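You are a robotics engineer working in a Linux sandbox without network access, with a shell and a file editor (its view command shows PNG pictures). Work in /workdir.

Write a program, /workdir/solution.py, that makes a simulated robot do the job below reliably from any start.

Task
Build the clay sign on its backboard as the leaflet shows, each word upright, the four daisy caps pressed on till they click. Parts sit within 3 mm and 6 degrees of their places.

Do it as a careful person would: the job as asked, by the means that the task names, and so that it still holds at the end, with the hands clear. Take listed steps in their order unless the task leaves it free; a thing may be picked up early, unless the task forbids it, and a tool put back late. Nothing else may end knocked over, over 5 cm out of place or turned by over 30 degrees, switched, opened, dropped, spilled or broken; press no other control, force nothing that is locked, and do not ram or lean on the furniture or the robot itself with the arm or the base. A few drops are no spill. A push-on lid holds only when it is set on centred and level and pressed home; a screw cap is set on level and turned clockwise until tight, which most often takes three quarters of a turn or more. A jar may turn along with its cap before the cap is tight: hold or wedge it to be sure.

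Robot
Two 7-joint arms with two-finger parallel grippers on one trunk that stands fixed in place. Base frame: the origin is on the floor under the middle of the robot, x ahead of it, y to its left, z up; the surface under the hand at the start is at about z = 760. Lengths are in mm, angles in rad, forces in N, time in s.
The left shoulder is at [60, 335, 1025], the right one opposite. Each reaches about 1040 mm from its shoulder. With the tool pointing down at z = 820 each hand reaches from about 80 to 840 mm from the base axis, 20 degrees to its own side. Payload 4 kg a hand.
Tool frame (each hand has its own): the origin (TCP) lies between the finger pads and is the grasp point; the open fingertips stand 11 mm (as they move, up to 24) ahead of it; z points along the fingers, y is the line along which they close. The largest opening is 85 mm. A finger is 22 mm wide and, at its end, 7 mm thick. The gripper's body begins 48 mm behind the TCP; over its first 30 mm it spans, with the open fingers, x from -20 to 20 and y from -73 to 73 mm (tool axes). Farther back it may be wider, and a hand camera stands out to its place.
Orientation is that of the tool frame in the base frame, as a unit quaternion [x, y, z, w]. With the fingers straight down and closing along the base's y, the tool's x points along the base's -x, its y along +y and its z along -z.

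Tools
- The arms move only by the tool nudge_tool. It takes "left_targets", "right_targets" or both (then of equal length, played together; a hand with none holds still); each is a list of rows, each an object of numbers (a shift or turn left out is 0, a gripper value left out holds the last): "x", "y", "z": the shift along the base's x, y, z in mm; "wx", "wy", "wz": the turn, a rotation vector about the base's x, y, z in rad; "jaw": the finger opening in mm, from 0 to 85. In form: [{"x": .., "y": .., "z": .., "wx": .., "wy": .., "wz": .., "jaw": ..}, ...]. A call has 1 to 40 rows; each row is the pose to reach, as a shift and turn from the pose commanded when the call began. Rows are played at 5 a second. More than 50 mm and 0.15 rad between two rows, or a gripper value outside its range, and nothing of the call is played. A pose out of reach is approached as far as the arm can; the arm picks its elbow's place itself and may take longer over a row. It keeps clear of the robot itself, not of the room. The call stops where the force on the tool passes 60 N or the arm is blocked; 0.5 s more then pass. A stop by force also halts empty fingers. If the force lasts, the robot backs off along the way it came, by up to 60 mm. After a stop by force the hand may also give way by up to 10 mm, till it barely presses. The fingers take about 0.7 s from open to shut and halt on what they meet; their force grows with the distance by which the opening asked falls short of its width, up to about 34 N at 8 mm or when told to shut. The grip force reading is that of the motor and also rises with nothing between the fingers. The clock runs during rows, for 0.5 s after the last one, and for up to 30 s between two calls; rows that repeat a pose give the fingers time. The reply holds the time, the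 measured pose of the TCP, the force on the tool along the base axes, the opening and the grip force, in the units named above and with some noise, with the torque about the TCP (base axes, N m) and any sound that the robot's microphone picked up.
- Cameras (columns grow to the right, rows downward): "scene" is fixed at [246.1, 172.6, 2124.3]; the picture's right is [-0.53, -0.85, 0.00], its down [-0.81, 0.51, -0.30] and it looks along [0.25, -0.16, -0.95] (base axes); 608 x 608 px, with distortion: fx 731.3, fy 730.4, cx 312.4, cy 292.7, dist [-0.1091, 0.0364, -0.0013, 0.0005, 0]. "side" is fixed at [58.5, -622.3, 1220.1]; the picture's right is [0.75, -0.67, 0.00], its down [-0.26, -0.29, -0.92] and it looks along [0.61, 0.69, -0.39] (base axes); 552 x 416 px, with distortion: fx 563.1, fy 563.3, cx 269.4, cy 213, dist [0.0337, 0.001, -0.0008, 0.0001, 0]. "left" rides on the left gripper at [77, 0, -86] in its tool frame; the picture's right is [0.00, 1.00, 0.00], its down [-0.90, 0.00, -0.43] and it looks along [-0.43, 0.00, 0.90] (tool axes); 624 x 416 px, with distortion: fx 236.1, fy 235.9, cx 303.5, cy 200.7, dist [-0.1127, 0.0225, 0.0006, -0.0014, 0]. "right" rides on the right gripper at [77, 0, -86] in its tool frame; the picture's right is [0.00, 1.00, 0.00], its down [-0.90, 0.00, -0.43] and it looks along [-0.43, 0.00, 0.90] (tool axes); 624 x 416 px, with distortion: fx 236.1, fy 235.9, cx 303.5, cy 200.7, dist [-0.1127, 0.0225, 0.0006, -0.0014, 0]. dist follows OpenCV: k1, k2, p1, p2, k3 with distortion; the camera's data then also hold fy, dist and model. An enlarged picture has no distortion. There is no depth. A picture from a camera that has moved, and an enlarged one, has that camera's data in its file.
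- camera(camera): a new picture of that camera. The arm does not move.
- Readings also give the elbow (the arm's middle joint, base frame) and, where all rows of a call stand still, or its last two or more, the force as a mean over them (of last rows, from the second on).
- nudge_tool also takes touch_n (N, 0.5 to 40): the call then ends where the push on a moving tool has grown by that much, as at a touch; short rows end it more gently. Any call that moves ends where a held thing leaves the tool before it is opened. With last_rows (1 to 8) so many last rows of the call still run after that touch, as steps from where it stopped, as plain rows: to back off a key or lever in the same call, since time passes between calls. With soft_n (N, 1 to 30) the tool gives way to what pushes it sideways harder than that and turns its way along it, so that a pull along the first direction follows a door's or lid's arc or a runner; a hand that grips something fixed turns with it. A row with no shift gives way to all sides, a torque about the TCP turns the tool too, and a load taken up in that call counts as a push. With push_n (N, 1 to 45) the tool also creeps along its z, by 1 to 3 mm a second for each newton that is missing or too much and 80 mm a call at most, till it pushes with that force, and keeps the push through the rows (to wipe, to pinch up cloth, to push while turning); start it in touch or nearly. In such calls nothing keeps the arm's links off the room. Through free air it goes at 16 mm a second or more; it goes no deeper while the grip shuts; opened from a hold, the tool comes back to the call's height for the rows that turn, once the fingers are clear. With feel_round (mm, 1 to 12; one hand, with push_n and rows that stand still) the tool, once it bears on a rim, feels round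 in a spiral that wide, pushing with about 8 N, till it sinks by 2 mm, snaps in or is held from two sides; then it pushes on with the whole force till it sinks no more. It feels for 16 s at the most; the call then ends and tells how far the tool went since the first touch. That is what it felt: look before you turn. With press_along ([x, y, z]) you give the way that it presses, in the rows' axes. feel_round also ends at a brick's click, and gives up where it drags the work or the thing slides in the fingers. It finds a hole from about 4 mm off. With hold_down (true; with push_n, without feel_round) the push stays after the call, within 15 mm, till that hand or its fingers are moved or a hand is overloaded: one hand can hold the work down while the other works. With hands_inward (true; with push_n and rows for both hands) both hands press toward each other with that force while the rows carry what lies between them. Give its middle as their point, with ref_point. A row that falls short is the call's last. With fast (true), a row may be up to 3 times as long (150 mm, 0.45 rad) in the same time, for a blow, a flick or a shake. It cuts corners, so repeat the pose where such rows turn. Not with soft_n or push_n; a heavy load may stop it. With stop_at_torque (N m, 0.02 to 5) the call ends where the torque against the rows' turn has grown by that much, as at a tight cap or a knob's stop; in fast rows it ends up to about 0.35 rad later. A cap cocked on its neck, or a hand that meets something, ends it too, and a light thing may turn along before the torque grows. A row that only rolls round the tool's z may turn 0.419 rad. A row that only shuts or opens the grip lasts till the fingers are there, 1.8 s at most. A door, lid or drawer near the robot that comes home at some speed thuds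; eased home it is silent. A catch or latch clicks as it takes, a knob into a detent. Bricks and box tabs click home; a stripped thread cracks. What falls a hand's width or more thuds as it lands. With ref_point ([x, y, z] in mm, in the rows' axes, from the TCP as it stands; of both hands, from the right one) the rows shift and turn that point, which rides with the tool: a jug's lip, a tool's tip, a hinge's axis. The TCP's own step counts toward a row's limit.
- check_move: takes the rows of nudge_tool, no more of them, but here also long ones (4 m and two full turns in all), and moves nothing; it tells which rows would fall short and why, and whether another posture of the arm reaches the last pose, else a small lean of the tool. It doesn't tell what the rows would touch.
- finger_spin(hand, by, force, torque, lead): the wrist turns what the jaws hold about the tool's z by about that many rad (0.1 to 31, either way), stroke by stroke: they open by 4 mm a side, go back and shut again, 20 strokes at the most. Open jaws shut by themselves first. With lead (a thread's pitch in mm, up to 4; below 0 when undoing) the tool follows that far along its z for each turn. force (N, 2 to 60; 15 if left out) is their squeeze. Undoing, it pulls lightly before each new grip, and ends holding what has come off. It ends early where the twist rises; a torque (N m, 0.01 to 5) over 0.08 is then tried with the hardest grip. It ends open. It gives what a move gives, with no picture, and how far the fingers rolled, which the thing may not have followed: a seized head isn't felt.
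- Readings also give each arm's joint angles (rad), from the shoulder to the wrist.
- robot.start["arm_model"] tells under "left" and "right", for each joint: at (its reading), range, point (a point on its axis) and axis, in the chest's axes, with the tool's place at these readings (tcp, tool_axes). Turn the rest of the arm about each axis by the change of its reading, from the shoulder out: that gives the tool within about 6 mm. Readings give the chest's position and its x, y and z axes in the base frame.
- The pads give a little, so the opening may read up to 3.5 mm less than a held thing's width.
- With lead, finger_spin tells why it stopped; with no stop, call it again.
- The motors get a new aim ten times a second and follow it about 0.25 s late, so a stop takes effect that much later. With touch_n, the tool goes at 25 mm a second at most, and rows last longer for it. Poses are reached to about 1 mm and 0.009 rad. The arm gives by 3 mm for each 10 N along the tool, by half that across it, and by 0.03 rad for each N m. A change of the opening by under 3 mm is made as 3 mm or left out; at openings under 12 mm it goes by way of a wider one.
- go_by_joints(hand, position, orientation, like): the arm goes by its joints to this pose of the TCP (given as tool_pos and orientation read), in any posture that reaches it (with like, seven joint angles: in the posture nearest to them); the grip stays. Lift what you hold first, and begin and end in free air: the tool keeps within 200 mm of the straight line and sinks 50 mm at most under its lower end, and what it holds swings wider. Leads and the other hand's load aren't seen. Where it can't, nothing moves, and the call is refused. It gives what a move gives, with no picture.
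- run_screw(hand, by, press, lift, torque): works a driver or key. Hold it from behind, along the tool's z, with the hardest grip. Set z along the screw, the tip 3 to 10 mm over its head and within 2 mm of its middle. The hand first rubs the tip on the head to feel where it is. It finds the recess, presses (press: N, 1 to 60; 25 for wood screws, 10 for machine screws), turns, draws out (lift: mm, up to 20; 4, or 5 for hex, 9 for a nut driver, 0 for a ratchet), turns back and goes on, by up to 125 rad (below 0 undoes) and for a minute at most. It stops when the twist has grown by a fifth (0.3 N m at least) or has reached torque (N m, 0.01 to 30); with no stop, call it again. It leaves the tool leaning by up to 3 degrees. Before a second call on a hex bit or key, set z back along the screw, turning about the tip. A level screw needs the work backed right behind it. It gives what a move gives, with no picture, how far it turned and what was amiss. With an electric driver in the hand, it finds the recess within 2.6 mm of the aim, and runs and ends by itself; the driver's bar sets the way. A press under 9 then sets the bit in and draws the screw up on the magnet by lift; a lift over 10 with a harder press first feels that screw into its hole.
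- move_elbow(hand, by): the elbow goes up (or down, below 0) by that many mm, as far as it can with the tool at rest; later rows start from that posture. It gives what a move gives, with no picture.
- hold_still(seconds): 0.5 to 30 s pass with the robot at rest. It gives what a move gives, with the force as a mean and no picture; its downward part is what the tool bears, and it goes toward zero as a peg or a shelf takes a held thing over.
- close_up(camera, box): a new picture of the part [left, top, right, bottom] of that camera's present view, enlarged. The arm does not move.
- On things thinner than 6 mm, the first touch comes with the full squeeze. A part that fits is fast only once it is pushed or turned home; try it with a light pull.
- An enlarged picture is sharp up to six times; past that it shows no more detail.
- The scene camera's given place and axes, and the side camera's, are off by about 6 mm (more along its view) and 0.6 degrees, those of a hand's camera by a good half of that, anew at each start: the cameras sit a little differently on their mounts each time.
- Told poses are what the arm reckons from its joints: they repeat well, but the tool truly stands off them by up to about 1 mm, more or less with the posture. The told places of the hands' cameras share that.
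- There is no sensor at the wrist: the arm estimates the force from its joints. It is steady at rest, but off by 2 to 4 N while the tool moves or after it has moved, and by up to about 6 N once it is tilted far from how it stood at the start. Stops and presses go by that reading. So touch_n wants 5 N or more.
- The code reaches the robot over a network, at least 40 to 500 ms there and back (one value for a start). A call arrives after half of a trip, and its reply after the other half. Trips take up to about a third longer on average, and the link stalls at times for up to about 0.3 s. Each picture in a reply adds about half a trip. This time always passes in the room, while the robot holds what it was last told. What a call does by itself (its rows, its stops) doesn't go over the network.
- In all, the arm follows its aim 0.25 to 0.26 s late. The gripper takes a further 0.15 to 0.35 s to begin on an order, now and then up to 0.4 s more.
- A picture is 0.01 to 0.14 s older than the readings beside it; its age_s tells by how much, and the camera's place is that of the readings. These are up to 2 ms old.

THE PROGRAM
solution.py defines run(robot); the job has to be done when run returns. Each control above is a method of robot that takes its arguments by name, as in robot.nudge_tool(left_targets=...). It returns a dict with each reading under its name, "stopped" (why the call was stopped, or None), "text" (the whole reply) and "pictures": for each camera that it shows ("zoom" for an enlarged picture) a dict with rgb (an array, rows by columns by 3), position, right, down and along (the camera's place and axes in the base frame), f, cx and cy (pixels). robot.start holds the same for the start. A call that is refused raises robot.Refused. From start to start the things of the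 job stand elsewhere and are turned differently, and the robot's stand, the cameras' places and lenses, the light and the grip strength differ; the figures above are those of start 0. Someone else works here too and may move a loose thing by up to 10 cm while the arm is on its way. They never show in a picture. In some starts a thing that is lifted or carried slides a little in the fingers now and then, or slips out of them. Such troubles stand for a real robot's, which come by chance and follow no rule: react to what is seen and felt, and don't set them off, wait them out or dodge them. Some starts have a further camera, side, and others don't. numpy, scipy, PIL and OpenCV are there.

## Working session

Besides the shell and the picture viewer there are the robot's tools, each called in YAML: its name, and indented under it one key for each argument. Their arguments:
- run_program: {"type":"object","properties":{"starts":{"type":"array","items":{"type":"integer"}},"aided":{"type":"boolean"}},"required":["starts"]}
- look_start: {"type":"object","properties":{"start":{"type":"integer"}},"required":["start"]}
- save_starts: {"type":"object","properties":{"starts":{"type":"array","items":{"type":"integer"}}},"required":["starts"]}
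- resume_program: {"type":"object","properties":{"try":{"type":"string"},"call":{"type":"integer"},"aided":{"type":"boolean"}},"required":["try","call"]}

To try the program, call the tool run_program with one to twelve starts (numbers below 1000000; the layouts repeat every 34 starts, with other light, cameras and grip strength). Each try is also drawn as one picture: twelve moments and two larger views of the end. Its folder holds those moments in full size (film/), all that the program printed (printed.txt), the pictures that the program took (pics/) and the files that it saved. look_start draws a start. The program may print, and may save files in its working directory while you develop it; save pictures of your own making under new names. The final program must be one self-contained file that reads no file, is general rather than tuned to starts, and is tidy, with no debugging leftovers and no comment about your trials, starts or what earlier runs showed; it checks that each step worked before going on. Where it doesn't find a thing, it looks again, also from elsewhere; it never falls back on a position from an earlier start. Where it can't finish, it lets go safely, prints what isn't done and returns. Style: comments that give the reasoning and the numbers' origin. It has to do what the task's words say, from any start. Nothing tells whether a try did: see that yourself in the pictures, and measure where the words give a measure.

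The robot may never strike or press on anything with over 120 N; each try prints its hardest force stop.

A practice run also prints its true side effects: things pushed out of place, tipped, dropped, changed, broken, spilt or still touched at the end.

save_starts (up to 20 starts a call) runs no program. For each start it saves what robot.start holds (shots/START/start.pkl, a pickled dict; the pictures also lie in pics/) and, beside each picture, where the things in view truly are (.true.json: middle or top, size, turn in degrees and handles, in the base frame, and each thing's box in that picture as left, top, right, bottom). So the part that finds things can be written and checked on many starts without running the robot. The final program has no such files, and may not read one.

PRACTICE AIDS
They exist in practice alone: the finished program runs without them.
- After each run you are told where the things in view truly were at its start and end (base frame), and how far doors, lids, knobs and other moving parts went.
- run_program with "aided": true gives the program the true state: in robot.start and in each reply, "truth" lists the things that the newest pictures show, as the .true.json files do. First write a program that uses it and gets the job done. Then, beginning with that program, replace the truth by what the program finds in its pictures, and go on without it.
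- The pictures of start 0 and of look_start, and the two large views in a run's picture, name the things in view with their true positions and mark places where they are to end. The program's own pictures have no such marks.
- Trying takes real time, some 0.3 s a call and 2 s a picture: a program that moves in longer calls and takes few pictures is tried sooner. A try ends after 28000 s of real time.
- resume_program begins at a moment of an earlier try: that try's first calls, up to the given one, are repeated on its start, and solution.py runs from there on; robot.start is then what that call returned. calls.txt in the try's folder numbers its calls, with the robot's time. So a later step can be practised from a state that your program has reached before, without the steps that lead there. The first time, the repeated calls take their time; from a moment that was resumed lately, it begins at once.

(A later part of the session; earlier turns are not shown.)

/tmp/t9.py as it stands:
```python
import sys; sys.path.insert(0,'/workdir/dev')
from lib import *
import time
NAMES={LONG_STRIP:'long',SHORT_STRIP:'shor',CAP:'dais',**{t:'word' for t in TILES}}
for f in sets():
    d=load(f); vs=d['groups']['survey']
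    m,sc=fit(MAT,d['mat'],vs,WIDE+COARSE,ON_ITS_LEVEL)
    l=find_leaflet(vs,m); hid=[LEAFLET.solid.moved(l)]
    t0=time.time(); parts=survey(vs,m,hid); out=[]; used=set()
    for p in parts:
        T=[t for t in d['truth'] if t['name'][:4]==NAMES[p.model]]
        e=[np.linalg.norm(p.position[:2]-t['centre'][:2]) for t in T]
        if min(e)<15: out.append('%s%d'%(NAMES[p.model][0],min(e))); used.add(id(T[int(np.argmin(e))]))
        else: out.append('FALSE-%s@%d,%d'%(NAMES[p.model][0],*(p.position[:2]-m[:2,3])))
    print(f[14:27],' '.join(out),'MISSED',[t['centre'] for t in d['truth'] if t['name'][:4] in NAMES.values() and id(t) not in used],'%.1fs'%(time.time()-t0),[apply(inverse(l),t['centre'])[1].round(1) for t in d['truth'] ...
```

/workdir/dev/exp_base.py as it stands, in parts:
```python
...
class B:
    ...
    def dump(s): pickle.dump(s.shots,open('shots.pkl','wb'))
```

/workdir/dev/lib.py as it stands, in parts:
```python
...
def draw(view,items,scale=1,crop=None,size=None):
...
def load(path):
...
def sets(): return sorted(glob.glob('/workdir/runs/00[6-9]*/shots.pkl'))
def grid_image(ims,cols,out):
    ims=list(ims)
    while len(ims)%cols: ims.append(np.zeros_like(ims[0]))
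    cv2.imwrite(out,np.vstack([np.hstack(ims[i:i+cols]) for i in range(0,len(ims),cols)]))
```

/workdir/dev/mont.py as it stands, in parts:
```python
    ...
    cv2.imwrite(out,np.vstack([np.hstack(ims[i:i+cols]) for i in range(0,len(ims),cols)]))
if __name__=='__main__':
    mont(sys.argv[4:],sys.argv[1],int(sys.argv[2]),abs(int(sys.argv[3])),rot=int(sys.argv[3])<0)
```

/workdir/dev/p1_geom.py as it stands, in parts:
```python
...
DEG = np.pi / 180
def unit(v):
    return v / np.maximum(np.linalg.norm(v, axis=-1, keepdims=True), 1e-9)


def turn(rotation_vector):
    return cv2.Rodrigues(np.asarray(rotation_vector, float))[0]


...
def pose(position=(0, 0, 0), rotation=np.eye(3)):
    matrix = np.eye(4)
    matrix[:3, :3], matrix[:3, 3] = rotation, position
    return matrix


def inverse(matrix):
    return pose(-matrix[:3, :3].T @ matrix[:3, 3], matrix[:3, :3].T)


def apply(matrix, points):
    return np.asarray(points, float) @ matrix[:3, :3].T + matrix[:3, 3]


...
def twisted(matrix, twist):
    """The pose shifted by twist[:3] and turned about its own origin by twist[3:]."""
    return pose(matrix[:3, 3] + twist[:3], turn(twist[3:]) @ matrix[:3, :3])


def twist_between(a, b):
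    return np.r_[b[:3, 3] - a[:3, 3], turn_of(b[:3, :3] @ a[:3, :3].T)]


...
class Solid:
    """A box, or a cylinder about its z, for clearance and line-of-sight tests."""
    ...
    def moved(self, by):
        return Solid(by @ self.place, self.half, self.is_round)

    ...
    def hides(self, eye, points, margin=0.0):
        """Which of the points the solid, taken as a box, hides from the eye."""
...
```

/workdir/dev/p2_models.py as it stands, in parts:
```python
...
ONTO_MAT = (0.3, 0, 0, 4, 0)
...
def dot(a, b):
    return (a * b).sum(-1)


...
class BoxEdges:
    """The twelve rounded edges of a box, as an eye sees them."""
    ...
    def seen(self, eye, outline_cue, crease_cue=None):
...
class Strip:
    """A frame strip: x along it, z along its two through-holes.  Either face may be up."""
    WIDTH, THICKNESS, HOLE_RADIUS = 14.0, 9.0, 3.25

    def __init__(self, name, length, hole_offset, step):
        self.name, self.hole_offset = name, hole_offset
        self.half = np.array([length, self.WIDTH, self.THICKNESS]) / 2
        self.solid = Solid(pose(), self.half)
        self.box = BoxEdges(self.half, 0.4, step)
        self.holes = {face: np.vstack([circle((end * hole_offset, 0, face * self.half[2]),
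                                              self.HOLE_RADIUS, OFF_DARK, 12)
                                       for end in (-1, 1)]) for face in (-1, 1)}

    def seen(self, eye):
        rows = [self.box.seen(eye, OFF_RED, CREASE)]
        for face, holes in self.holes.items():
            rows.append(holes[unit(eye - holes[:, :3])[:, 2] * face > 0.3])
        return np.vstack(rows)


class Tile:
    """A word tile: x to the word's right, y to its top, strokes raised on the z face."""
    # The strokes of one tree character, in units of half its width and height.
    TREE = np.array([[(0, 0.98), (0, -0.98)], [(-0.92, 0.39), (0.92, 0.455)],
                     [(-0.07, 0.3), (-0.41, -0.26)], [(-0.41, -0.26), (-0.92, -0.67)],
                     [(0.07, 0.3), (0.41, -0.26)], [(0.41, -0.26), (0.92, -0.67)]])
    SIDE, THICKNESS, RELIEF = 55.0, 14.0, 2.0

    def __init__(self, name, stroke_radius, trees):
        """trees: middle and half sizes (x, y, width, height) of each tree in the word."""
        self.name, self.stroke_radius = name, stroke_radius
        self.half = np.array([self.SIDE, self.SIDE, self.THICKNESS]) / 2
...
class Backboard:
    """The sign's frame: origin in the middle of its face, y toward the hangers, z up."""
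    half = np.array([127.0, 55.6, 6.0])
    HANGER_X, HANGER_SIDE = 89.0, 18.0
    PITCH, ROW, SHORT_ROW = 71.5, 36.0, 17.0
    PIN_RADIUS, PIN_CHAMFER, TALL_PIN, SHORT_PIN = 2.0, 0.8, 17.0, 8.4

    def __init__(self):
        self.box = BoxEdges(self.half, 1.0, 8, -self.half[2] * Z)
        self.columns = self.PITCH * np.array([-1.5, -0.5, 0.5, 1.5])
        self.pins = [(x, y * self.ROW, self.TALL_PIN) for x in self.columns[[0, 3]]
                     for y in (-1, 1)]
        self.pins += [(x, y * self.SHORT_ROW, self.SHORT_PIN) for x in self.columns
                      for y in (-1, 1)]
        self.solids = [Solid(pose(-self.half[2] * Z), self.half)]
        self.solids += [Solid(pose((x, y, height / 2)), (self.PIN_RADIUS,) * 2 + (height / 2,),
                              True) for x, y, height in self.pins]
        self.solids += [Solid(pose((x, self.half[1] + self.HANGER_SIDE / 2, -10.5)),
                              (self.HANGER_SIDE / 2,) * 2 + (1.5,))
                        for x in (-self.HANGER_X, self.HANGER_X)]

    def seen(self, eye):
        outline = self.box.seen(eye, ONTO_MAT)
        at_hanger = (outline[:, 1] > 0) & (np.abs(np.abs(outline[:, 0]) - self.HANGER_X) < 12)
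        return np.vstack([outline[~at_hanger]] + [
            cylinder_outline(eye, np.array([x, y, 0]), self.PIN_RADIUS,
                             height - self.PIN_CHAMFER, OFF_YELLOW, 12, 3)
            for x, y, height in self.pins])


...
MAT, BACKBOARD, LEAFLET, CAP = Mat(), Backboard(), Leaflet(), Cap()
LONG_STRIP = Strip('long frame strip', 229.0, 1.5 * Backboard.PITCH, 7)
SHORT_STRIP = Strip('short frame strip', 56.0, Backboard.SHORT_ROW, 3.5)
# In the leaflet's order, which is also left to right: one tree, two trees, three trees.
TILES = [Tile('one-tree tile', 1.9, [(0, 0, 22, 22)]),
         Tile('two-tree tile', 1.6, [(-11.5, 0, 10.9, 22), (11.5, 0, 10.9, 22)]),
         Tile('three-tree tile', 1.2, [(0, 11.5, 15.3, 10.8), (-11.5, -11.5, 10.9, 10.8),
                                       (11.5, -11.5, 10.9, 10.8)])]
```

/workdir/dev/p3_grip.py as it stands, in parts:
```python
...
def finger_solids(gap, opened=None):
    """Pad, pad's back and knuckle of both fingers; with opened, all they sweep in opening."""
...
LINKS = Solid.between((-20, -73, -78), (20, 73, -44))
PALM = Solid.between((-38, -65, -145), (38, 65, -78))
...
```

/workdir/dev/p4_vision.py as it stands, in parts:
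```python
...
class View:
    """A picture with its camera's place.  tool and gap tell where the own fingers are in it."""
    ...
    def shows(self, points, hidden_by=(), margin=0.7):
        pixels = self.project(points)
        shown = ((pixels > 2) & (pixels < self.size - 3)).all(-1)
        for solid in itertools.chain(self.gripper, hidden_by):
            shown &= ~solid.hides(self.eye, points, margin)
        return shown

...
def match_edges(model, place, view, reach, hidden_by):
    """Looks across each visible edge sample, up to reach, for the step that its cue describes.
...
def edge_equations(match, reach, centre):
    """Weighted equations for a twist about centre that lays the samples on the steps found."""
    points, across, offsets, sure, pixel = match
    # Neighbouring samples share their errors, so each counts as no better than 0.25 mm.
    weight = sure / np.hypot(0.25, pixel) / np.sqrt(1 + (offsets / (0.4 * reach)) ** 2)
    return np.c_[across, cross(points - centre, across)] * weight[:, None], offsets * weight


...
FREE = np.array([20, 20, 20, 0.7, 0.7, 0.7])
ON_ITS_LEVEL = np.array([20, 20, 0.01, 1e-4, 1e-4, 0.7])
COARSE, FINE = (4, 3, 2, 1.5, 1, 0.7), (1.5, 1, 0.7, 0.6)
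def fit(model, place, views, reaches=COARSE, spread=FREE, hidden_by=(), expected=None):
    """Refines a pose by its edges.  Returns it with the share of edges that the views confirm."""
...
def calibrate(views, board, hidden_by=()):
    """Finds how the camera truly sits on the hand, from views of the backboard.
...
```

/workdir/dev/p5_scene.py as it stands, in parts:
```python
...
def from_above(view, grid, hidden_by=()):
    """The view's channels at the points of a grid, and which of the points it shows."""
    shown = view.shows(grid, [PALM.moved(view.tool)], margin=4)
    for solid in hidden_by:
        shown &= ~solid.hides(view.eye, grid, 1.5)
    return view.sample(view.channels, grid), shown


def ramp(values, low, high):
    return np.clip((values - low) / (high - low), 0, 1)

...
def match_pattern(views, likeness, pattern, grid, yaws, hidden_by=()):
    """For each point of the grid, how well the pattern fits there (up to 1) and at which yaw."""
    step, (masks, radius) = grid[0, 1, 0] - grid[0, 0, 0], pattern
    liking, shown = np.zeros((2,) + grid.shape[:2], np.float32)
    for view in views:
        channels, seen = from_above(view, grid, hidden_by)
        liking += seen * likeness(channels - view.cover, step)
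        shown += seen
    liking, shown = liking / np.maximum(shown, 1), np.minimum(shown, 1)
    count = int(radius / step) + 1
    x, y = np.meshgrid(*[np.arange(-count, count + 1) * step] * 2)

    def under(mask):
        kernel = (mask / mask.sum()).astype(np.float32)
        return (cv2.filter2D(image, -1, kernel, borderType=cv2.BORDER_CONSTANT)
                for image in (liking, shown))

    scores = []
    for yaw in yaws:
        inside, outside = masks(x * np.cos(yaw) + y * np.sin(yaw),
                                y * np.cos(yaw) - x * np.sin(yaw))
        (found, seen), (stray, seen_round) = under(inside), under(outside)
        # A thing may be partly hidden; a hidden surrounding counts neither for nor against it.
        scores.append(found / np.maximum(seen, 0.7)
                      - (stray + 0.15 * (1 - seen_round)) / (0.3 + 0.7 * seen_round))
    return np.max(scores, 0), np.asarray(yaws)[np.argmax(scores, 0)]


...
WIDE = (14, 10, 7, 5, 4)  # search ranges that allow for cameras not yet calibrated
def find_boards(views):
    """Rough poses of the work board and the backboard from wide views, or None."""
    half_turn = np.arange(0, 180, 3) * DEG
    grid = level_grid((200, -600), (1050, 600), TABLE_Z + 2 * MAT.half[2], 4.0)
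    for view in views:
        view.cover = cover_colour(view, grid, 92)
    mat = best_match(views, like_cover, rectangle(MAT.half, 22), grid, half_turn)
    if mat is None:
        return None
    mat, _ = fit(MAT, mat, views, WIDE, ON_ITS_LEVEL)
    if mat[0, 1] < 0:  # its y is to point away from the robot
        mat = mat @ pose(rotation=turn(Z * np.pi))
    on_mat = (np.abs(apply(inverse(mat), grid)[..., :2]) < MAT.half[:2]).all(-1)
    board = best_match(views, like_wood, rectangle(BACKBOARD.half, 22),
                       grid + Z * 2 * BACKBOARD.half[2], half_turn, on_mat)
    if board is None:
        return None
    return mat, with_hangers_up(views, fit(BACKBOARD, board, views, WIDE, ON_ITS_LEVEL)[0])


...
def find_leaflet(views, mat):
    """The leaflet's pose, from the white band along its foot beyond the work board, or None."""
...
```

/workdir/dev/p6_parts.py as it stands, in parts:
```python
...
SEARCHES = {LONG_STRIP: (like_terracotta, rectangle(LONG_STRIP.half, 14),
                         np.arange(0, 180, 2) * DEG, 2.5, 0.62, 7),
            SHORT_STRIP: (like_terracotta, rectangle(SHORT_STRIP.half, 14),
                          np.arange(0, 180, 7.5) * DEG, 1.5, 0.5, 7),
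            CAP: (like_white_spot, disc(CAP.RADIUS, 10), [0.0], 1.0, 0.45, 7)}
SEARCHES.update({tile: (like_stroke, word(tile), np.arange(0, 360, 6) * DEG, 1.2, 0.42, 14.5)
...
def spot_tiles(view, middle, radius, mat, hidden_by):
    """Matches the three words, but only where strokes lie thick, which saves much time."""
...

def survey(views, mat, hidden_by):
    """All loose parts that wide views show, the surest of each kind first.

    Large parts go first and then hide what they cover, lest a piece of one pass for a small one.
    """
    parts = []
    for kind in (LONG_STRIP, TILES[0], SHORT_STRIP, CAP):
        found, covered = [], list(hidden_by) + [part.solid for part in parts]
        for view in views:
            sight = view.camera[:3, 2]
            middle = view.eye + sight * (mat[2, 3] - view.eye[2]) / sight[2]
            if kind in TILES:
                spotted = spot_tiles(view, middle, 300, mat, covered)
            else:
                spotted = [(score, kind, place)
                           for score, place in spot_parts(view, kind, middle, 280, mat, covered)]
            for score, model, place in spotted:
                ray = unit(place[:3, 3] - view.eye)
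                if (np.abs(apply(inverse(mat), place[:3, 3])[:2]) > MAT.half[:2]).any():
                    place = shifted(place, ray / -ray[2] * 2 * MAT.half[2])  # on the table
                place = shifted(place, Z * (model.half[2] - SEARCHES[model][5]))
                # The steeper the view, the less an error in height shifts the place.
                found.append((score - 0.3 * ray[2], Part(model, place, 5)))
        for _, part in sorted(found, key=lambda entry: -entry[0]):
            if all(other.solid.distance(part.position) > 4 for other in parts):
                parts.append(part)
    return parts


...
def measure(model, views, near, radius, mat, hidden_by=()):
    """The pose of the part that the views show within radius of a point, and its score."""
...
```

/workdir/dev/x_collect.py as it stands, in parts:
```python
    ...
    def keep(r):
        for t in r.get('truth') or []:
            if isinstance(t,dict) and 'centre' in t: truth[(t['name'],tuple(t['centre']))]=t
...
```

```bash
cd /workdir && python3 - <<'E'
p='dev/p5_scene.py'; s=open(p).read()
s=s.replace('''    """The view's channels at the points of a grid, and which of the points it shows."""
    shown = view.shows(grid, [PALM.moved(view.tool)], margin=4)
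    for solid in hidden_by:
        shown &= ~solid.hides(view.eye, grid, 1.5)
''','''    """The view's channels at the points of a grid, and which of the points it shows.

    A point is also left out where one of the solids shows just behind it.
    """
    shown = view.shows(grid, [PALM.moved(view.tool)], margin=4)
    behind = grid[shown] + 30 * unit(grid[shown] - view.eye)
    shown[shown] = ~np.any([np.zeros(len(behind), bool)]
                           + [solid.hides(view.eye, behind, 1.5) for solid in hidden_by], 0)
''')
s=s.replace('''    liking, shown = liking / np.maximum(shown, 1), np.minimum(shown, 1)
    count''','''    liking, shown = liking / np.maximum(shown, 1), np.minimum(shown, 1)
    count''')
open(p,'w').write(s)
p='dev/p2_models.py'; s=open(p).read()
old=s[s.index("        self.solids = [Solid(pose(-self.half[2] * Z), self.half)]"):s.index("    def seen(self, eye):\n        outline = self.box.seen(eye, ONTO_MAT)")]
new='''        self.hangers = [Solid(pose((x, self.half[1] + self.HANGER_SIDE / 2, -10.5)),
                              (self.HANGER_SIDE / 2 + 1,) * 2 + (1.5,))
                        for x in (-self.HANGER_X, self.HANGER_X)]
        self.solids = [Solid(pose(-self.half[2] * Z), self.half)] + self.hangers + [
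            Solid(pose((x, y, height / 2)), (self.PIN_RADIUS,) * 2 + (height / 2,), True)
            for x, y, height in self.pins]

'''
s=s.replace(old,new)
open(p,'w').write(s)
p='dev/p6_parts.py'; s=open(p).read()
s=s.replace("np.arange(0, 180, 2) * DEG, 2.5,","np.arange(0, 180, 3) * DEG, 3.0,").replace("np.arange(0, 180, 7.5) * DEG, 1.5,","np.arange(0, 180, 10) * DEG, 2.0,").replace("[0.0], 1.0, 0.45","[0.0], 1.3, 0.4")
s=s.replace('''def survey(views, mat, hidden_by):
    """All loose parts that wide views show, the surest of each kind first.
''','''def survey(views, mat, margin, hidden_by):
    """The loose parts on the work board and within margin of it, the surest of each kind first.
''')
s=s.replace('''                if (np.abs(apply(inverse(mat), place[:3, 3])[:2]) > MAT.half[:2]).any():
''','''                off_mat = (np.abs(apply(inverse(mat), place[:3, 3])) - MAT.half)[:2].max()
                if off_mat > margin:
                    continue
                if off_mat > 0:
''')
s=s.replace("spot_tiles(view, middle, 300,","spot_tiles(view, middle, 280,").replace("kind, middle, 280,","kind, middle, 250,")
open(p,'w').write(s)
E
sed -i 's/hid=\[LEAFLET.solid.moved(l)\]/hid=[LEAFLET.solid.moved(l)]+[h.moved(d["board"]) for h in BACKBOARD.hangers]/; s/survey(vs,m,hid)/survey(vs,m,110,hid)/' /tmp/t9.py; python3 /tmp/t9.py
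cat > /tmp/t10.py <<'E'
import sys; sys.path.insert(0,'/workdir/dev')
from lib import *
import time
ims=[]; res=[]
for f in sets():
    d=load(f); vs=d['groups']['survey']
    m,sc=fit(MAT,d['mat'],vs,WIDE+COARSE,ON_ITS_LEVEL)
    l=find_leaflet(vs,m); hid=[LEAFLET.solid.moved(l)]
    for tag,vs in d['groups'].items():
        if tag[0][:4]!=sys.argv[1]: continue
        for v in vs:
            if v.cover is None: v.cover=d['groups']['survey'][0].cover
        t=d['T'][tag]; c=np.array(t['centre']); t0=time.time()
        r=[(measure(M,vs,c+(4,-3,0),22,m,hid),M) for M in {'dais':[CAP],'shor':[SHORT_STRIP],'word':TILES,'long':[LONG_STRIP]}[sys.argv[1]]]
        (p,s),M=max(r,key=lambda x:x[0][1])
        if p is None: print(f[14:27],tag[1],'none'); continue
        print(f[14:27],tag[1],M.name[:3],'err',apply(p,M.solid.place[:3,3])-c,'tilt %.1f/%d'%(np.arccos(p[2,2])/DEG,t['tilt']),'score %.2f'%s,np.round([fit(M,p,[v],(0.6,),np.full(6,1e-4),hid)[1] for v in vs],2),'%.1fs'%(time.time()-t0))
        for v in vs: ims.append(draw(v,[(M,p)],crop=(c,17 if M is CAP else 42),size=200))
        res.append((M.name,p,vs,hid))
grid_image(ims[:54],9,'/tmp/a.png')
pickle.dump([(n,p,[v.__dict__|{'gripper':[]} for v in vs]) for n,p,vs,h in res],open('/tmp/res_%s.pkl'%sys.argv[1],'wb'))
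E
python3 /tmp/t10.py dais
```

```text
006_start1/sh l2 l3 w2 w2 w1 s1 s1 s1 s1 d2 d2 d2 d1 MISSED [] 13.2s [np.float64(96.5)]
006_start18/s l2 l1 w0 w0 w4 s0 s1 s2 s4 d2 d0 d1 d1 FALSE-d@215,-110 FALSE-d@213,-86 FALSE-d@261,-106 FALSE-d@24,-76 MISSED [[373.0, -235.0, 773.0]] 15.9s [np.float64(98.5)]
007_start33/s l3 l1 w1 w1 w1 s1 s0 s0 s1 d2 d4 d0 d2 FALSE-d@24,-75 MISSED [] 14.1s [np.float64(95.8)]
008_start0/sh l2 l3 w0 w0 w0 s2 s1 s1 s0 d1 d0 d2 d1 FALSE-d@23,76 MISSED [[559.0, -310.0, 767.0]] 14.3s [np.float64(96.5)]
008_start28/s l2 l1 w1 w0 w1 s2 s0 s3 s3 d2 d3 d2 d0 FALSE-d@25,-76 FALSE-d@25,69 MISSED [] 15.0s [np.float64(96.7)]
008_start31/s l1 l1 w1 w1 w2 s1 s3 s0 s1 d1 d3 d1 d1 FALSE-d@24,-77 MISSED [[367.0, -249.0, 770.0]] 14.3s [np.float64(96.6)]
008_start6/sh l1 l0 w0 w1 w0 s0 s0 s4 s2 d4 d2 d0 d1 FALSE-d@25,77 FALSE-d@25,-75 MISSED [] 15.6s [np.float64(98.0)]
006_start1/sh (844.0, -190.0, 769.0) dai err [ 1.29 -0.76 -2.19] tilt 152.5/150 score 0.83 [0.78 0.85 0.83] 0.4s
006_start18/s (667.0, -354.0, 769.0) dai err [-0.76  1.53 -1.65] tilt 94.9/90 score 0.73 [0.72 0.79 0.69] 0.4s
007_start33/s (827.0, -138.0, 770.0) dai err [ 0.52  0.06 -0.41] tilt 153.3/34 score 0.61 [0.5  0.67 0.63] 0.4s
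008_start0/sh (796.0, -229.0, 766.0) dai err [ 0.64  0.04 -1.51] tilt 178.0/180 score 0.91 [0.88 0.92 0.92] 0.3s
008_start28/s (728.0, -295.0, 770.0) dai err [ 1.   -0.88  0.5 ] tilt 28.4/29 score 0.77 [0.61 0.95 0.82] 0.3s
008_start31/s (553.0, -272.0, 766.0) dai err [ 0.29 -0.62 -2.07] tilt 178.3/180 score 0.88 [0.87 0.87 0.89] 0.3s
008_start31/s (333.0, 4.0, 766.0) dai err [ 0.75 -0.57 -1.97] tilt 178.6/180 score 0.86 [0.86 0.83 0.89] 0.4s
008_start31/s (503.0, -267.0, 766.0) dai err [ 0.67 -0.75 -2.24] tilt 178.2/180 score 0.87 [0.84 0.89 0.88] 0.3s
```

View /tmp/a.png

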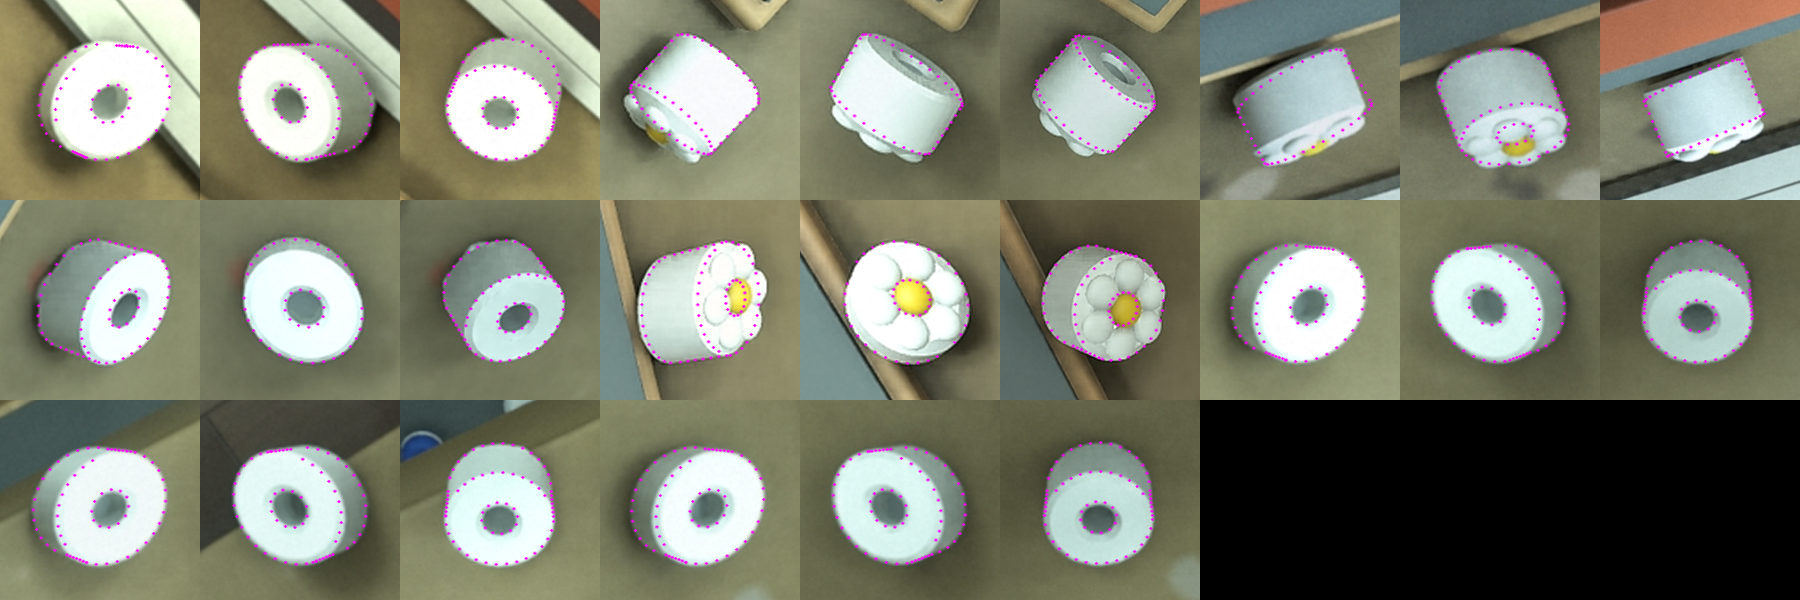

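```bash
cd /workdir && python3 /tmp/t10.py word; cp /tmp/a.png /tmp/b.png; python3 /tmp/t10.py shor; python3 - <<'E'
import pickle
for t in pickle.load(open('/workdir/runs/008_start31/shots.pkl','rb'))['truth']:
    if 'cap' in t['name']: print(t)
E
```

```text
006_start18/s (363.0, 23.0, 774.0) thr err [-1.38  0.35  1.  ] tilt 14.8/14 score 0.90 [0.91 0.9  0.89] 5.0s
007_start33/s (517.0, 86.0, 776.0) thr err [-0.08 -0.24  0.27] tilt 13.4/13 score 0.91 [0.91 0.91 0.9 ] 4.3s
007_start33/s (535.0, 202.0, 777.0) one err [ 0.58 -0.18  0.71] tilt 0.7/0 score 0.79 [0.82 0.8  0.75] 4.4s
008_start0/sh (602.0, 330.0, 777.0) one err [-0.52  0.38  0.47] tilt 0.5/0 score 0.76 [0.78 0.73 0.77] 4.6s
008_start0/sh (727.0, 269.0, 777.0) two err [-0.63  0.3   0.65] tilt 0.5/0 score 0.81 [0.86 0.82 0.75] 4.7s
008_start28/s (526.0, 242.0, 777.0) one err [-0.4  -0.56  0.8 ] tilt 1.8/0 score 0.80 [0.77 0.82 0.81] 5.5s
008_start28/s (684.0, 146.0, 777.0) two err [ 0.31 -0.91  1.02] tilt 1.2/0 score 0.70 [0.71 0.65 0.74] 4.1s
008_start31/s (609.0, 354.0, 777.0) one err [0.25 0.42 0.48] tilt 1.2/0 score 0.70 [0.73 0.71 0.68] 4.3s
008_start31/s (612.0, 250.0, 777.0) two err [-0.13  0.07  0.66] tilt 1.9/0 score 0.74 [0.7  0.78 0.74] 4.4s
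008_start6/sh (526.0, 242.0, 777.0) one err [-0.3  -0.3   0.59] tilt 1.0/0 score 0.81 [0.86 0.8  0.78] 4.3s
008_start6/sh (621.0, 231.0, 777.0) two err [-0.33 -0.06  0.44] tilt 1.5/0 score 0.76 [0.79 0.72 0.76] 4.3s
006_start1/sh (501.0, -136.0, 764.0) sho err [ 0.28 -0.77 -0.25] tilt 1.4/180 score 0.83 [0.73 0.89 0.88] 0.4s
006_start1/sh (664.0, -294.0, 771.0) sho err [ 0.04 -0.75 -1.71] tilt 17.9/21 score 0.85 [0.89 0.8  0.85] 0.4s
006_start1/sh (537.0, -235.0, 773.0) sho err [ 0.23 -0.48 -0.44] tilt 0.8/0 score 0.87 [0.87 0.88 0.84] 0.4s
006_start18/s (373.0, -235.0, 773.0) sho err [-0.77 -0.8  -0.67] tilt 18.8/19 score 0.87 [0.85 0.82 0.93] 0.4s
006_start18/s (372.0, -235.0, 773.0) sho err [ 0.21 -1.   -0.67] tilt 18.9/19 score 0.92 [0.87 0.93 0.95] 0.4s
006_start18/s (425.0, -343.0, 772.0) sho err [-0.86 -0.14 -1.26] tilt 15.3/16 score 0.94 [0.9  0.96 0.95] 0.4s
007_start33/s (530.0, -158.0, 773.0) sho err [0.21 0.31 0.28] tilt 0.9/0 score 0.89 [0.85 0.91 0.91] 0.4s
007_start33/s (782.0, -324.0, 773.0) sho err [ 0.67  0.36 -0.14] tilt 0.9/0 score 0.90 [0.9  0.9  0.91] 0.4s
007_start33/s (545.0, -370.0, 773.0) sho err [ 0.43  0.29 -0.4 ] tilt 0.9/0 score 0.86 [0.88 0.87 0.83] 0.4s
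007_start33/s (636.0, -289.0, 773.0) sho err [ 0.37  0.31 -0.16] tilt 1.4/0 score 0.88 [0.87 0.85 0.91] 0.4s
008_start0/sh (611.0, -257.0, 767.0) sho err [-0.75  0.61 -1.08] tilt 90.4/90 score 0.89 [0.92 0.96 0.81] 0.4s
008_start0/sh (512.0, -241.0, 772.0) sho err [-0.5   0.08 -1.24] tilt 21.1/23 score 0.91 [0.89 0.91 0.94] 0.4s
008_start0/sh (458.0, -193.0, 764.0) sho err [-0.22 -0.12 -0.77] tilt 0.8/0 score 0.90 [0.89 0.95 0.87] 0.4s
008_start0/sh (580.0, -175.0, 773.0) sho err [-0.23  0.03 -0.46] tilt 0.9/0 score 0.93 [0.92 0.94 0.93] 0.4s
008_start28/s (619.0, -345.0, 771.0) sho err [-0.2  -0.97 -0.57] tilt 13.3/14 score 0.93 [0.95 0.94 0.9 ] 0.4s
008_start28/s (462.0, -351.0, 770.0) sho err [ 0.6  -0.52 -0.23] tilt 11.5/12 score 0.93 [0.95 0.94 0.9 ] 0.4s
008_start28/s (430.0, -276.0, 773.0) sho err [ 0.28 -0.77 -0.14] tilt 0.6/0 score 0.92 [0.96 0.9  0.91] 0.4s
008_start31/s (366.0, 155.0, 770.0) sho err [ 0.28 -0.09 -1.77] tilt 30.6/31 score 0.85 [0.83 0.88 0.83] 0.4s
008_start31/s (366.0, 38.0, 772.0) sho err [ 0.33 -0.65 -1.81] tilt 15.1/14 score 0.87 [0.86 0.86 0.89] 0.4s
008_start6/sh (434.0, -308.0, 764.0) sho err [ 0.24  0.26 -0.43] tilt 0.7/180 score 0.93 [0.93 0.93 0.93] 0.4s
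008_start6/sh (367.0, 50.0, 772.0) sho err [-0.12 -0.09 -1.12] tilt 15.4/15 score 0.92 [0.91 0.92 0.92] 0.4s
008_start6/sh (377.0, 7.0, 773.0) sho err [-0.14 -0.26 -0.52] tilt 0.8/0 score 0.94 [0.93 0.95 0.94] 0.4s
008_start6/sh (582.0, -180.0, 773.0) sho err [-0.21 -0.22 -0.32] tilt 0.4/0 score 0.95 [0.95 0.96 0.94] 0.4s
{'name': 'daisy cap', 'centre': [553.0, -272.0, 766.0], 'size': [18.0, 18.0, 13.0], 'yaw': -156.0, 'tilt': 180, 'foot_top_z': [760.0, 773.0]}
{'name': 'daisy cap', 'centre': [333.0, 4.0, 766.0], 'size': [18.0, 18.0, 13.0], 'yaw': -118.0, 'tilt': 180, 'foot_top_z': [760.0, 773.0]}
{'name': 'daisy cap', 'centre': [613.0, -143.0, 775.0], 'size': [18.0, 18.0, 13.0], 'yaw': -99.0, 'tilt': 0, 'foot_top_z': [769.0, 782.0]}
{'name': 'daisy cap', 'centre': [503.0, -267.0, 766.0], 'size': [18.0, 18.0, 13.0], 'yaw': 131.0, 'tilt': 180, 'foot_top_z': [760.0, 773.0]}
```

View /tmp/b.png

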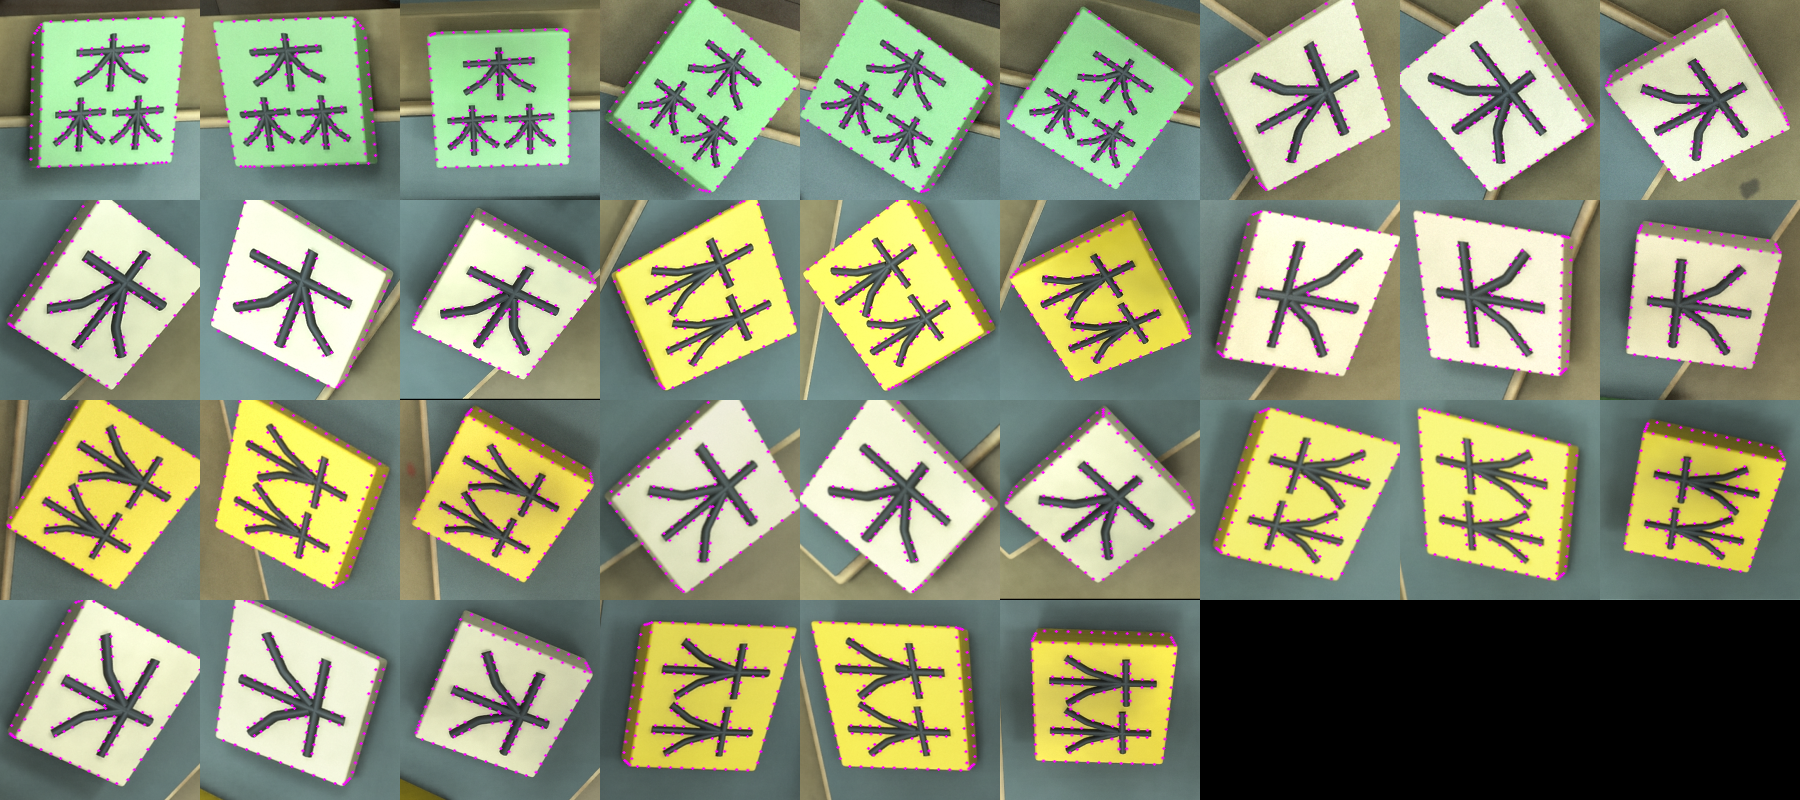

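```bash
cd /workdir && cat > /tmp/t11.py <<'E'
import sys; sys.path.insert(0,'/workdir/dev')
from lib import *
def getres(k):
    out=[]
    for n,p,vs in pickle.load(open('/tmp/res_%s.pkl'%k,'rb')):
        V=[]
        for dct in vs: v=View.__new__(View); v.__dict__=dct; v.gripper=[s.moved(v.tool) for s in finger_solids(85)+[LINKS]]; V.append(v)
        out.append((n,p,V))
    return out
def bundle(make,x0,data,steps,iters=6,spread=FREE,verbose=True):
    """Gauss-Newton on dims with poses marginalised; edges re-matched each iteration."""
    x=np.array(x0,float); poses=[p for p,_ in data]
    for it in range(iters):
        M=make(x); Ms=[make(x+np.eye(len(x))[k]*1e-3) for k in range(len(x))]
        N=np.diag(np.array(steps,float)**-2); b=(np.array(x0)-x)/np.array(steps)**2; tot=[]
        for i,(p0,vs) in enumerate(data):
            p,s=fit(M,poses[i],vs,(1,0.7),spread,expected=p0); poses[i]=p; tot.append(s)
            A=[];B=[];r=[]
            for v in vs:
                eye=(v.eye-p[:3,3])@p[:3,:3]; rows=M.seen(eye); others=[m.seen(eye) for m in Ms]
                if any(len(o)!=len(rows) for o in others): continue
                shown=v.shows(apply(p,rows[:,:3])); mt=match_edges(M,p,v,0.8,())
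                L,R=edge_equations(mt,0.8,p[:3,3]); w=np.linalg.norm(L[:,:3],axis=1)
                B.append(np.array([dot(((o[shown,:3]-rows[shown,:3])/1e-3)@p[:3,:3].T,mt[1])*w for o in others]).T); A.append(L); r.append(R)
            if not A: continue
            A,B,r=np.vstack(A),np.vstack(B),np.concatenate(r)
            K=np.linalg.inv(A.T@A+np.diag(spread**-2.))
            N+=B.T@B-B.T@A@K@A.T@B; b+=B.T@r-B.T@A@K@A.T@r
        x+=np.linalg.solve(N,b)
    if verbose: print(np.round(x,2),'+-',np.round(np.sqrt(np.diag(np.linalg.inv(N))),2),'score %.3f'%np.mean(tot))
    return x,poses
if __name__=='__main__':
    data=[(p,v) for n,p,v in getres('shor')]
    def mk(x):
        Strip.WIDTH,Strip.THICKNESS,Strip.HOLE_RADIUS=x[1],x[2],x[3]
        s=Strip('s',x[0],x[4],3.5); s.box=BoxEdges(s.half,x[5],3.5); return s
    x,ps=bundle(mk,[56,14,9,3.25,17,0.4],data,[1]*6)
    print('flat z',np.round([p[2,3] for p in ps if abs(p[2,2])>0.999],1))
    for k in range(3):
        data=[(p,v) for n,p,v in getres('word') if n==TILES[k].name]
        tree0=Tile.TREE.copy()
        def mk(x):
            Tile.SIDE,Tile.THICKNESS=x[0],x[1]
            a=x[4:]
            Tile.TREE=np.array([[(0, 0.98), (0, -0.98)], [(-0.92, a[0]), (0.92, a[1])],[(-a[2], 0.3), (-a[3], -0.26)], [(-a[3], -0.26), (-0.92, a[4])],[(a[2], 0.3), (a[3], -0.26)], [(a[3], -0.26), (0.92, a[4])]])
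            s=a[5]
            trees=[[(0, 0, 22, 22)],[(-11.5, 0, 10.9, 22), (11.5, 0, 10.9, 22)],[(0, 11.5, 15.3, 10.8), (-11.5, -11.5, 10.9, 10.8),(11.5, -11.5, 10.9, 10.8)]][k]
            t=Tile('t',x[2],[np.array(q)*s for q in trees]); t.box=BoxEdges(t.half,x[3],5); t.points=t.points+Z*a[6]; return t
        x,ps=bundle(mk,[55,14,TILES[k].stroke_radius,1,0.39,0.455,0.07,0.41,-0.67,1,0],data,[1,1,1,1,.1,.1,.1,.1,.1,.05,1])
        print('flat z',np.round([p[2,3] for p in ps if abs(p[2,2])>0.999],1), np.round([np.arccos(p[2,2])/DEG for p in ps],1))
E
python3 /tmp/t11.py
```

```text
[55.93 14.13  8.87  2.95 16.97  0.27] +- [0.04 0.04 0.05 0.01 0.02 0.08] score 0.942
flat z [763.7 772.5 773.2 772.9 772.7 772.8 763.3 772.5 772.9 763.6 772.5 772.7]
[55.64 15.31  1.81  0.68  0.38  0.44  0.06  0.4  -0.66  1.01  0.36] +- [0.08 0.17 0.01 0.18 0.01 0.01 0.01 0.01 0.   0.04 0.08] score 0.942
flat z [775.5 775.3 775.6 775.2 775.4] [0.7 0.5 0.9 0.8 0.3]
[55.76 15.55  1.35  0.92  0.38  0.45  0.07  0.41 -0.65  1.    0.17] +- [0.08 0.19 0.01 0.19 0.   0.   0.01 0.   0.   0.   0.08] score 0.962
flat z [775.4 775.7 775.5 775.2] [0.4 0.6 1.2 0.8]
[55.   14.    1.2   1.    0.39  0.46  0.07  0.41 -0.67  1.    0.  ] +- [1.   1.   1.   1.   0.1  0.1  0.1  0.1  0.1  0.05 1.  ] score 0.976
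flat z [] [14.6 13.5]
```

```bash
cd /workdir && cat > /tmp/t12.py <<'E'
import sys; sys.path.insert(0,'/workdir/dev')
from lib import *
import lib
def mk(x):
    B=Backboard; B.half=np.array([x[0],x[1],x[2]/2]); B.PIN_RADIUS,B.TALL_PIN,B.SHORT_PIN,B.PITCH,B.ROW,B.SHORT_ROW=x[3:9]
    b=B(); b.half=B.half; b.PIN_RADIUS=x[3]; return b
x0=np.array([127,55.6,12,2,17,8.4,71.5,36,17.]); x=x0.copy()
cal=[]
for f in sets():
    d=load(f); tb=[t for t in d['truth'] if 'backboard' in t['name']][0]
    for h in('left','right'):
        vs=[v for t in ('calib','survey') for v in d['groups'][t] if v.hand==h]
        board=pose((*d['board'][:2,3],781),turn(-Z*np.pi/2))
        st=np.zeros(12+6*len(vs)); st[6:12]=twist_between(pose(),d['corr'][h]); cal.append([vs,board,st])
for it in range(8):
    M=mk(x); Ms=[mk(x+np.eye(len(x))[k]*1e-3) for k in range(len(x))]
    N=np.eye(len(x))*1.0; b=(x0-x)*1.0; keep=[]; res={}
    for vs,board,state in cal:
        spread = np.r_[[20, 20, 0.5, 5e-4, 5e-4, 0.5], [4] * 3, [0.01] * 3, np.tile([0.3] * 3 + [7e-4] * 3, len(vs))]
        place, correction = twisted(board, state[:6]), twisted(pose(), state[6:12]); reach=1.5 if it<3 else 0.8
        A=[];Bm=[];r=[]
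        for i,v in enumerate(vs):
            own=slice(12+6*i,18+6*i); v.camera=twisted(v.told@correction,state[own])
            eye=(v.eye-place[:3,3])@place[:3,:3]; rows=M.seen(eye); others=[m.seen(eye) for m in Ms]
            if any(len(o)!=len(rows) for o in others): continue
            shown=v.shows(apply(place,rows[:,:3])); mt=match_edges(M,place,v,reach,())
            ob,R=edge_equations(mt,reach,place[:3,3]); oc=-edge_equations(mt,reach,v.eye)[0]; w=np.linalg.norm(ob[:,:3],axis=1)
            L=np.zeros((len(R),len(state))); L[:,:6],L[:,own]=ob,oc; L[:,6:12]=oc@np.kron(np.eye(2),v.told[:3,:3])
            A.append(L); r.append(R); Bm.append(np.array([dot(((o[shown,:3]-rows[shown,:3])/1e-3)@place[:3,:3].T,mt[1])*w for o in others]).T)
            rr=rows[shown]
            for name,m in (('top',(rr[:,12]>0)&(rr[:,2]>-6)),('bottom',(rr[:,12]>0)&(rr[:,2]<-6)),('flank',(rr[:,12]==0)&(rr[:,5]>.9)),('pintop',(rr[:,12]==0)&(rr[:,5]<.9)&(rr[:,2]>1)),('pinfoot',(rr[:,12]==0)&(rr[:,5]<.9)&(rr[:,2]<1))):
                res.setdefault(name,[]).extend(zip(mt[2][m],mt[3][m]))
        A,Bm,r=np.vstack(A),np.vstack(Bm),np.concatenate(r)
        K=np.linalg.inv(A.T@A+np.diag(spread**-2.)); g=A.T@r-state/spread**2
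        N+=Bm.T@Bm-Bm.T@A@K@A.T@Bm; b+=Bm.T@r-Bm.T@A@K@g; keep.append((K,g,A.T@Bm))
    dx=np.linalg.solve(N,b)*(it>0)*float(sys.argv[1]); x+=dx
    for c,(K,g,AB) in zip(cal,keep): c[2]+=K@(g-AB@dx)
    S=np.array([c[2][6:12] for c in cal])*[1,1,1,1/DEG,1/DEG,1/DEG]
    if it in(0,7): print(x,'mean',S.mean(0),'sd',S.std(0),'z',np.mean([c[2][2] for c in cal]).round(2))
print({k:(np.round(np.percentile([a for a,s in v if s>0.5],[16,50,84]),2).tolist(),np.mean([s for a,s in v]).round(2)) for k,v in res.items()})
E
python3 /tmp/t12.py 0; python3 /tmp/t12.py 1
```

```text
[127.   55.6  12.    2.   17.    8.4  71.5  36.   17. ] mean [-0.15 -0.92 -0.48 -0.31  0.    0.01] sd [1.82 2.   5.27 0.15 0.16 0.27] z 0.03
[127.   55.6  12.    2.   17.    8.4  71.5  36.   17. ] mean [-0.18 -0.38 -0.4  -0.16  0.01  0.02] sd [1.83 1.98 5.22 0.12 0.15 0.29] z 0.02
{'top': ([-0.55, -0.12, 0.14], np.float64(0.94)), 'bottom': ([-0.07, 0.14, 0.54], np.float64(0.99)), 'flank': ([-0.36, 0.17, 0.6], np.float64(0.98)), 'pintop': ([-0.22, 0.15, 0.52], np.float64(0.94)), 'pinfoot': ([-0.64, -0.22, 0.09], np.float64(0.98))}
[127.   55.6  12.    2.   17.    8.4  71.5  36.   17. ] mean [-0.15 -0.92 -0.48 -0.31  0.    0.01] sd [1.82 2.   5.27 0.15 0.16 0.27] z 0.03
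[127.41  55.66  12.28   2.08  16.66   8.32  71.6   36.09  17.03] mean [-0.16 -0.47 -0.69 -0.19  0.    0.02] sd [1.83 2.01 5.22 0.12 0.16 0.29] z 0.0
{'top': ([-0.63, -0.13, 0.12], np.float64(0.94)), 'bottom': ([-0.1, 0.12, 0.34], np.float64(0.99)), 'flank': ([-0.44, 0.1, 0.53], np.float64(0.99)), 'pintop': ([-0.21, 0.11, 0.48], np.float64(0.94)), 'pinfoot': ([-0.71, -0.29, 0.04], np.float64(0.98))}
```

```bash
cd /workdir && python3 - <<'E'
p='dev/p2_models.py'; s=open(p).read()
s=s.replace("half = np.array([127.0, 55.6, 6.0])","half = np.array([127.2, 55.6, 6.0])")
s=s.replace("WIDTH, THICKNESS, HOLE_RADIUS = 14.0, 9.0, 3.25","WIDTH, THICKNESS, HOLE_RADIUS = 14.0, 9.0, 3.0")
s=s.replace("self.box = BoxEdges(self.half, 0.4, step)","self.box = BoxEdges(self.half, 0.3, step)")
s=s.replace("[(-0.92, 0.39), (0.92, 0.455)]","[(-0.92, 0.385), (0.92, 0.445)]").replace("-0.67)","-0.66)")
s=s.replace("Tile('one-tree tile', 1.9,","Tile('one-tree tile', 1.8,").replace("Tile('two-tree tile', 1.6,","Tile('two-tree tile', 1.35,")
open(p,'w').write(s)
import sys; sys.path.insert(0,'/workdir/dev')
from lib import *
for f in sets():
    d=load(f); raw=pickle.load(open(f,'rb'))
    for h in('left','right'):
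        vs=[v for t in ('calib','survey') for v in d['groups'][t] if v.hand==h]
        raw['corr'][h],b=calibrate(vs,d['board'])
    print(b[:3,3],end=' ')
    pickle.dump(raw,open(f,'wb'))
E
python3 /tmp/t10.py word | cut -c1-110 | tail -4; python3 /tmp/t10.py shor | cut -c1-110| awk 'NR%3==0';  python3 /tmp/t10.py dais| cut -c1-110; python3 /tmp/t11.py
```

```text
[630.23   9.32 780.79] [479.28 -41.04 780.51] [630.33 -89.66 781.34] [579.73  59.98 780.83] [530.31 -40.85 780.94] [480.47  59.55 781.05] [479.57   9.7  780.84] 008_start31/s (609.0, 354.0, 777.0) one err [0.24 0.37 0.95] tilt 0.7/0 score 0.75 [0.77 0.76 0.71] 3.6s
008_start31/s (612.0, 250.0, 777.0) two err [0.02 0.15 1.04] tilt 0.8/0 score 0.85 [0.84 0.88 0.84] 3.6s
008_start6/sh (526.0, 242.0, 777.0) one err [-0.36 -0.23  0.81] tilt 0.5/0 score 0.83 [0.87 0.83 0.8 ] 3.5s
008_start6/sh (621.0, 231.0, 777.0) two err [-0.51 -0.02  0.5 ] tilt 0.9/0 score 0.85 [0.85 0.86 0.84] 3.6s
006_start1/sh (537.0, -235.0, 773.0) sho err [ 0.31 -0.52 -0.3 ] tilt 0.6/0 score 0.91 [0.91 0.91 0.9 ] 0.3s
006_start18/s (425.0, -343.0, 772.0) sho err [-0.82 -0.07 -1.26] tilt 15.4/16 score 0.97 [0.94 0.98 0.98] 0.3s
007_start33/s (545.0, -370.0, 773.0) sho err [ 0.53  0.2  -0.24] tilt 0.7/0 score 0.91 [0.92 0.92 0.89] 0.3s
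008_start0/sh (512.0, -241.0, 772.0) sho err [-0.45  0.15 -1.21] tilt 21.3/23 score 0.96 [0.95 0.97 0.98] 0.3s
008_start28/s (619.0, -345.0, 771.0) sho err [-0.1  -0.95 -0.43] tilt 13.4/14 score 0.97 [0.99 0.97 0.94] 0.3s
008_start31/s (366.0, 155.0, 770.0) sho err [ 0.29 -0.07 -1.73] tilt 30.3/31 score 0.88 [0.84 0.91 0.89] 0.3s
008_start6/sh (367.0, 50.0, 772.0) sho err [-0.08 -0.02 -1.06] tilt 15.1/15 score 0.96 [0.96 0.96 0.96] 0.3s
006_start1/sh (844.0, -190.0, 769.0) dai err [ 1.29 -0.82 -2.01] tilt 152.3/150 score 0.82 [0.75 0.84 0.84] 0.
006_start18/s (667.0, -354.0, 769.0) dai err [-0.73  1.55 -1.59] tilt 94.7/90 score 0.73 [0.73 0.79 0.7 ] 0.3s
007_start33/s (827.0, -138.0, 770.0) dai err [ 0.43  0.25 -0.11] tilt 155.0/34 score 0.64 [0.52 0.66 0.68] 0.3
008_start0/sh (796.0, -229.0, 766.0) dai err [ 0.6   0.14 -1.33] tilt 178.1/180 score 0.92 [0.91 0.94 0.92] 0.
008_start28/s (728.0, -295.0, 770.0) dai err [ 1.12 -0.9   0.78] tilt 29.1/29 score 0.78 [0.61 0.96 0.81] 0.3s
008_start31/s (553.0, -272.0, 766.0) dai err [ 0.29 -0.55 -1.88] tilt 178.4/180 score 0.88 [0.85 0.88 0.91] 0.
008_start31/s (333.0, 4.0, 766.0) dai err [ 0.7  -0.46 -1.71] tilt 179.0/180 score 0.87 [0.85 0.86 0.91] 0.3s
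008_start31/s (503.0, -267.0, 766.0) dai err [ 0.65 -0.66 -1.99] tilt 178.3/180 score 0.87 [0.83 0.9  0.89] 0.
[55.91 14.12  8.87  2.95 16.96  0.26] +- [0.04 0.04 0.05 0.01 0.02 0.08] score 0.941
flat z [763.8 772.7 773.3 773.1 772.8 772.9 763.4 772.6 773.1 763.7 772.6 772.9]
[55.6  15.26  1.81  0.65  0.38  0.44  0.06  0.4  -0.66  1.01  0.39] +- [0.08 0.17 0.01 0.18 0.01 0.01 0.01 0.01 0.   0.04 0.08] score 0.952
flat z [776.  775.6 775.3 775.7 775.6] [0.5 0.4 0.6 0.5 0.1]
[55.78 15.52  1.35  1.    0.38  0.45  0.07  0.41 -0.65  1.    0.12] +- [0.08 0.19 0.01 0.19 0.   0.   0.01 0.   0.   0.   0.09] score 0.955
flat z [775.8 775.4 776.  775.4] [0.3 0.2 0.8 0.5]
[55.43 15.26  1.2   1.    0.39  0.46  0.07  0.41 -0.66  1.    0.14] +- [0.12 0.49 0.02 0.3  0.01 0.01 0.01 0.01 0.01 0.   0.16] score 0.891
flat z [] [14.6 13. ]
```

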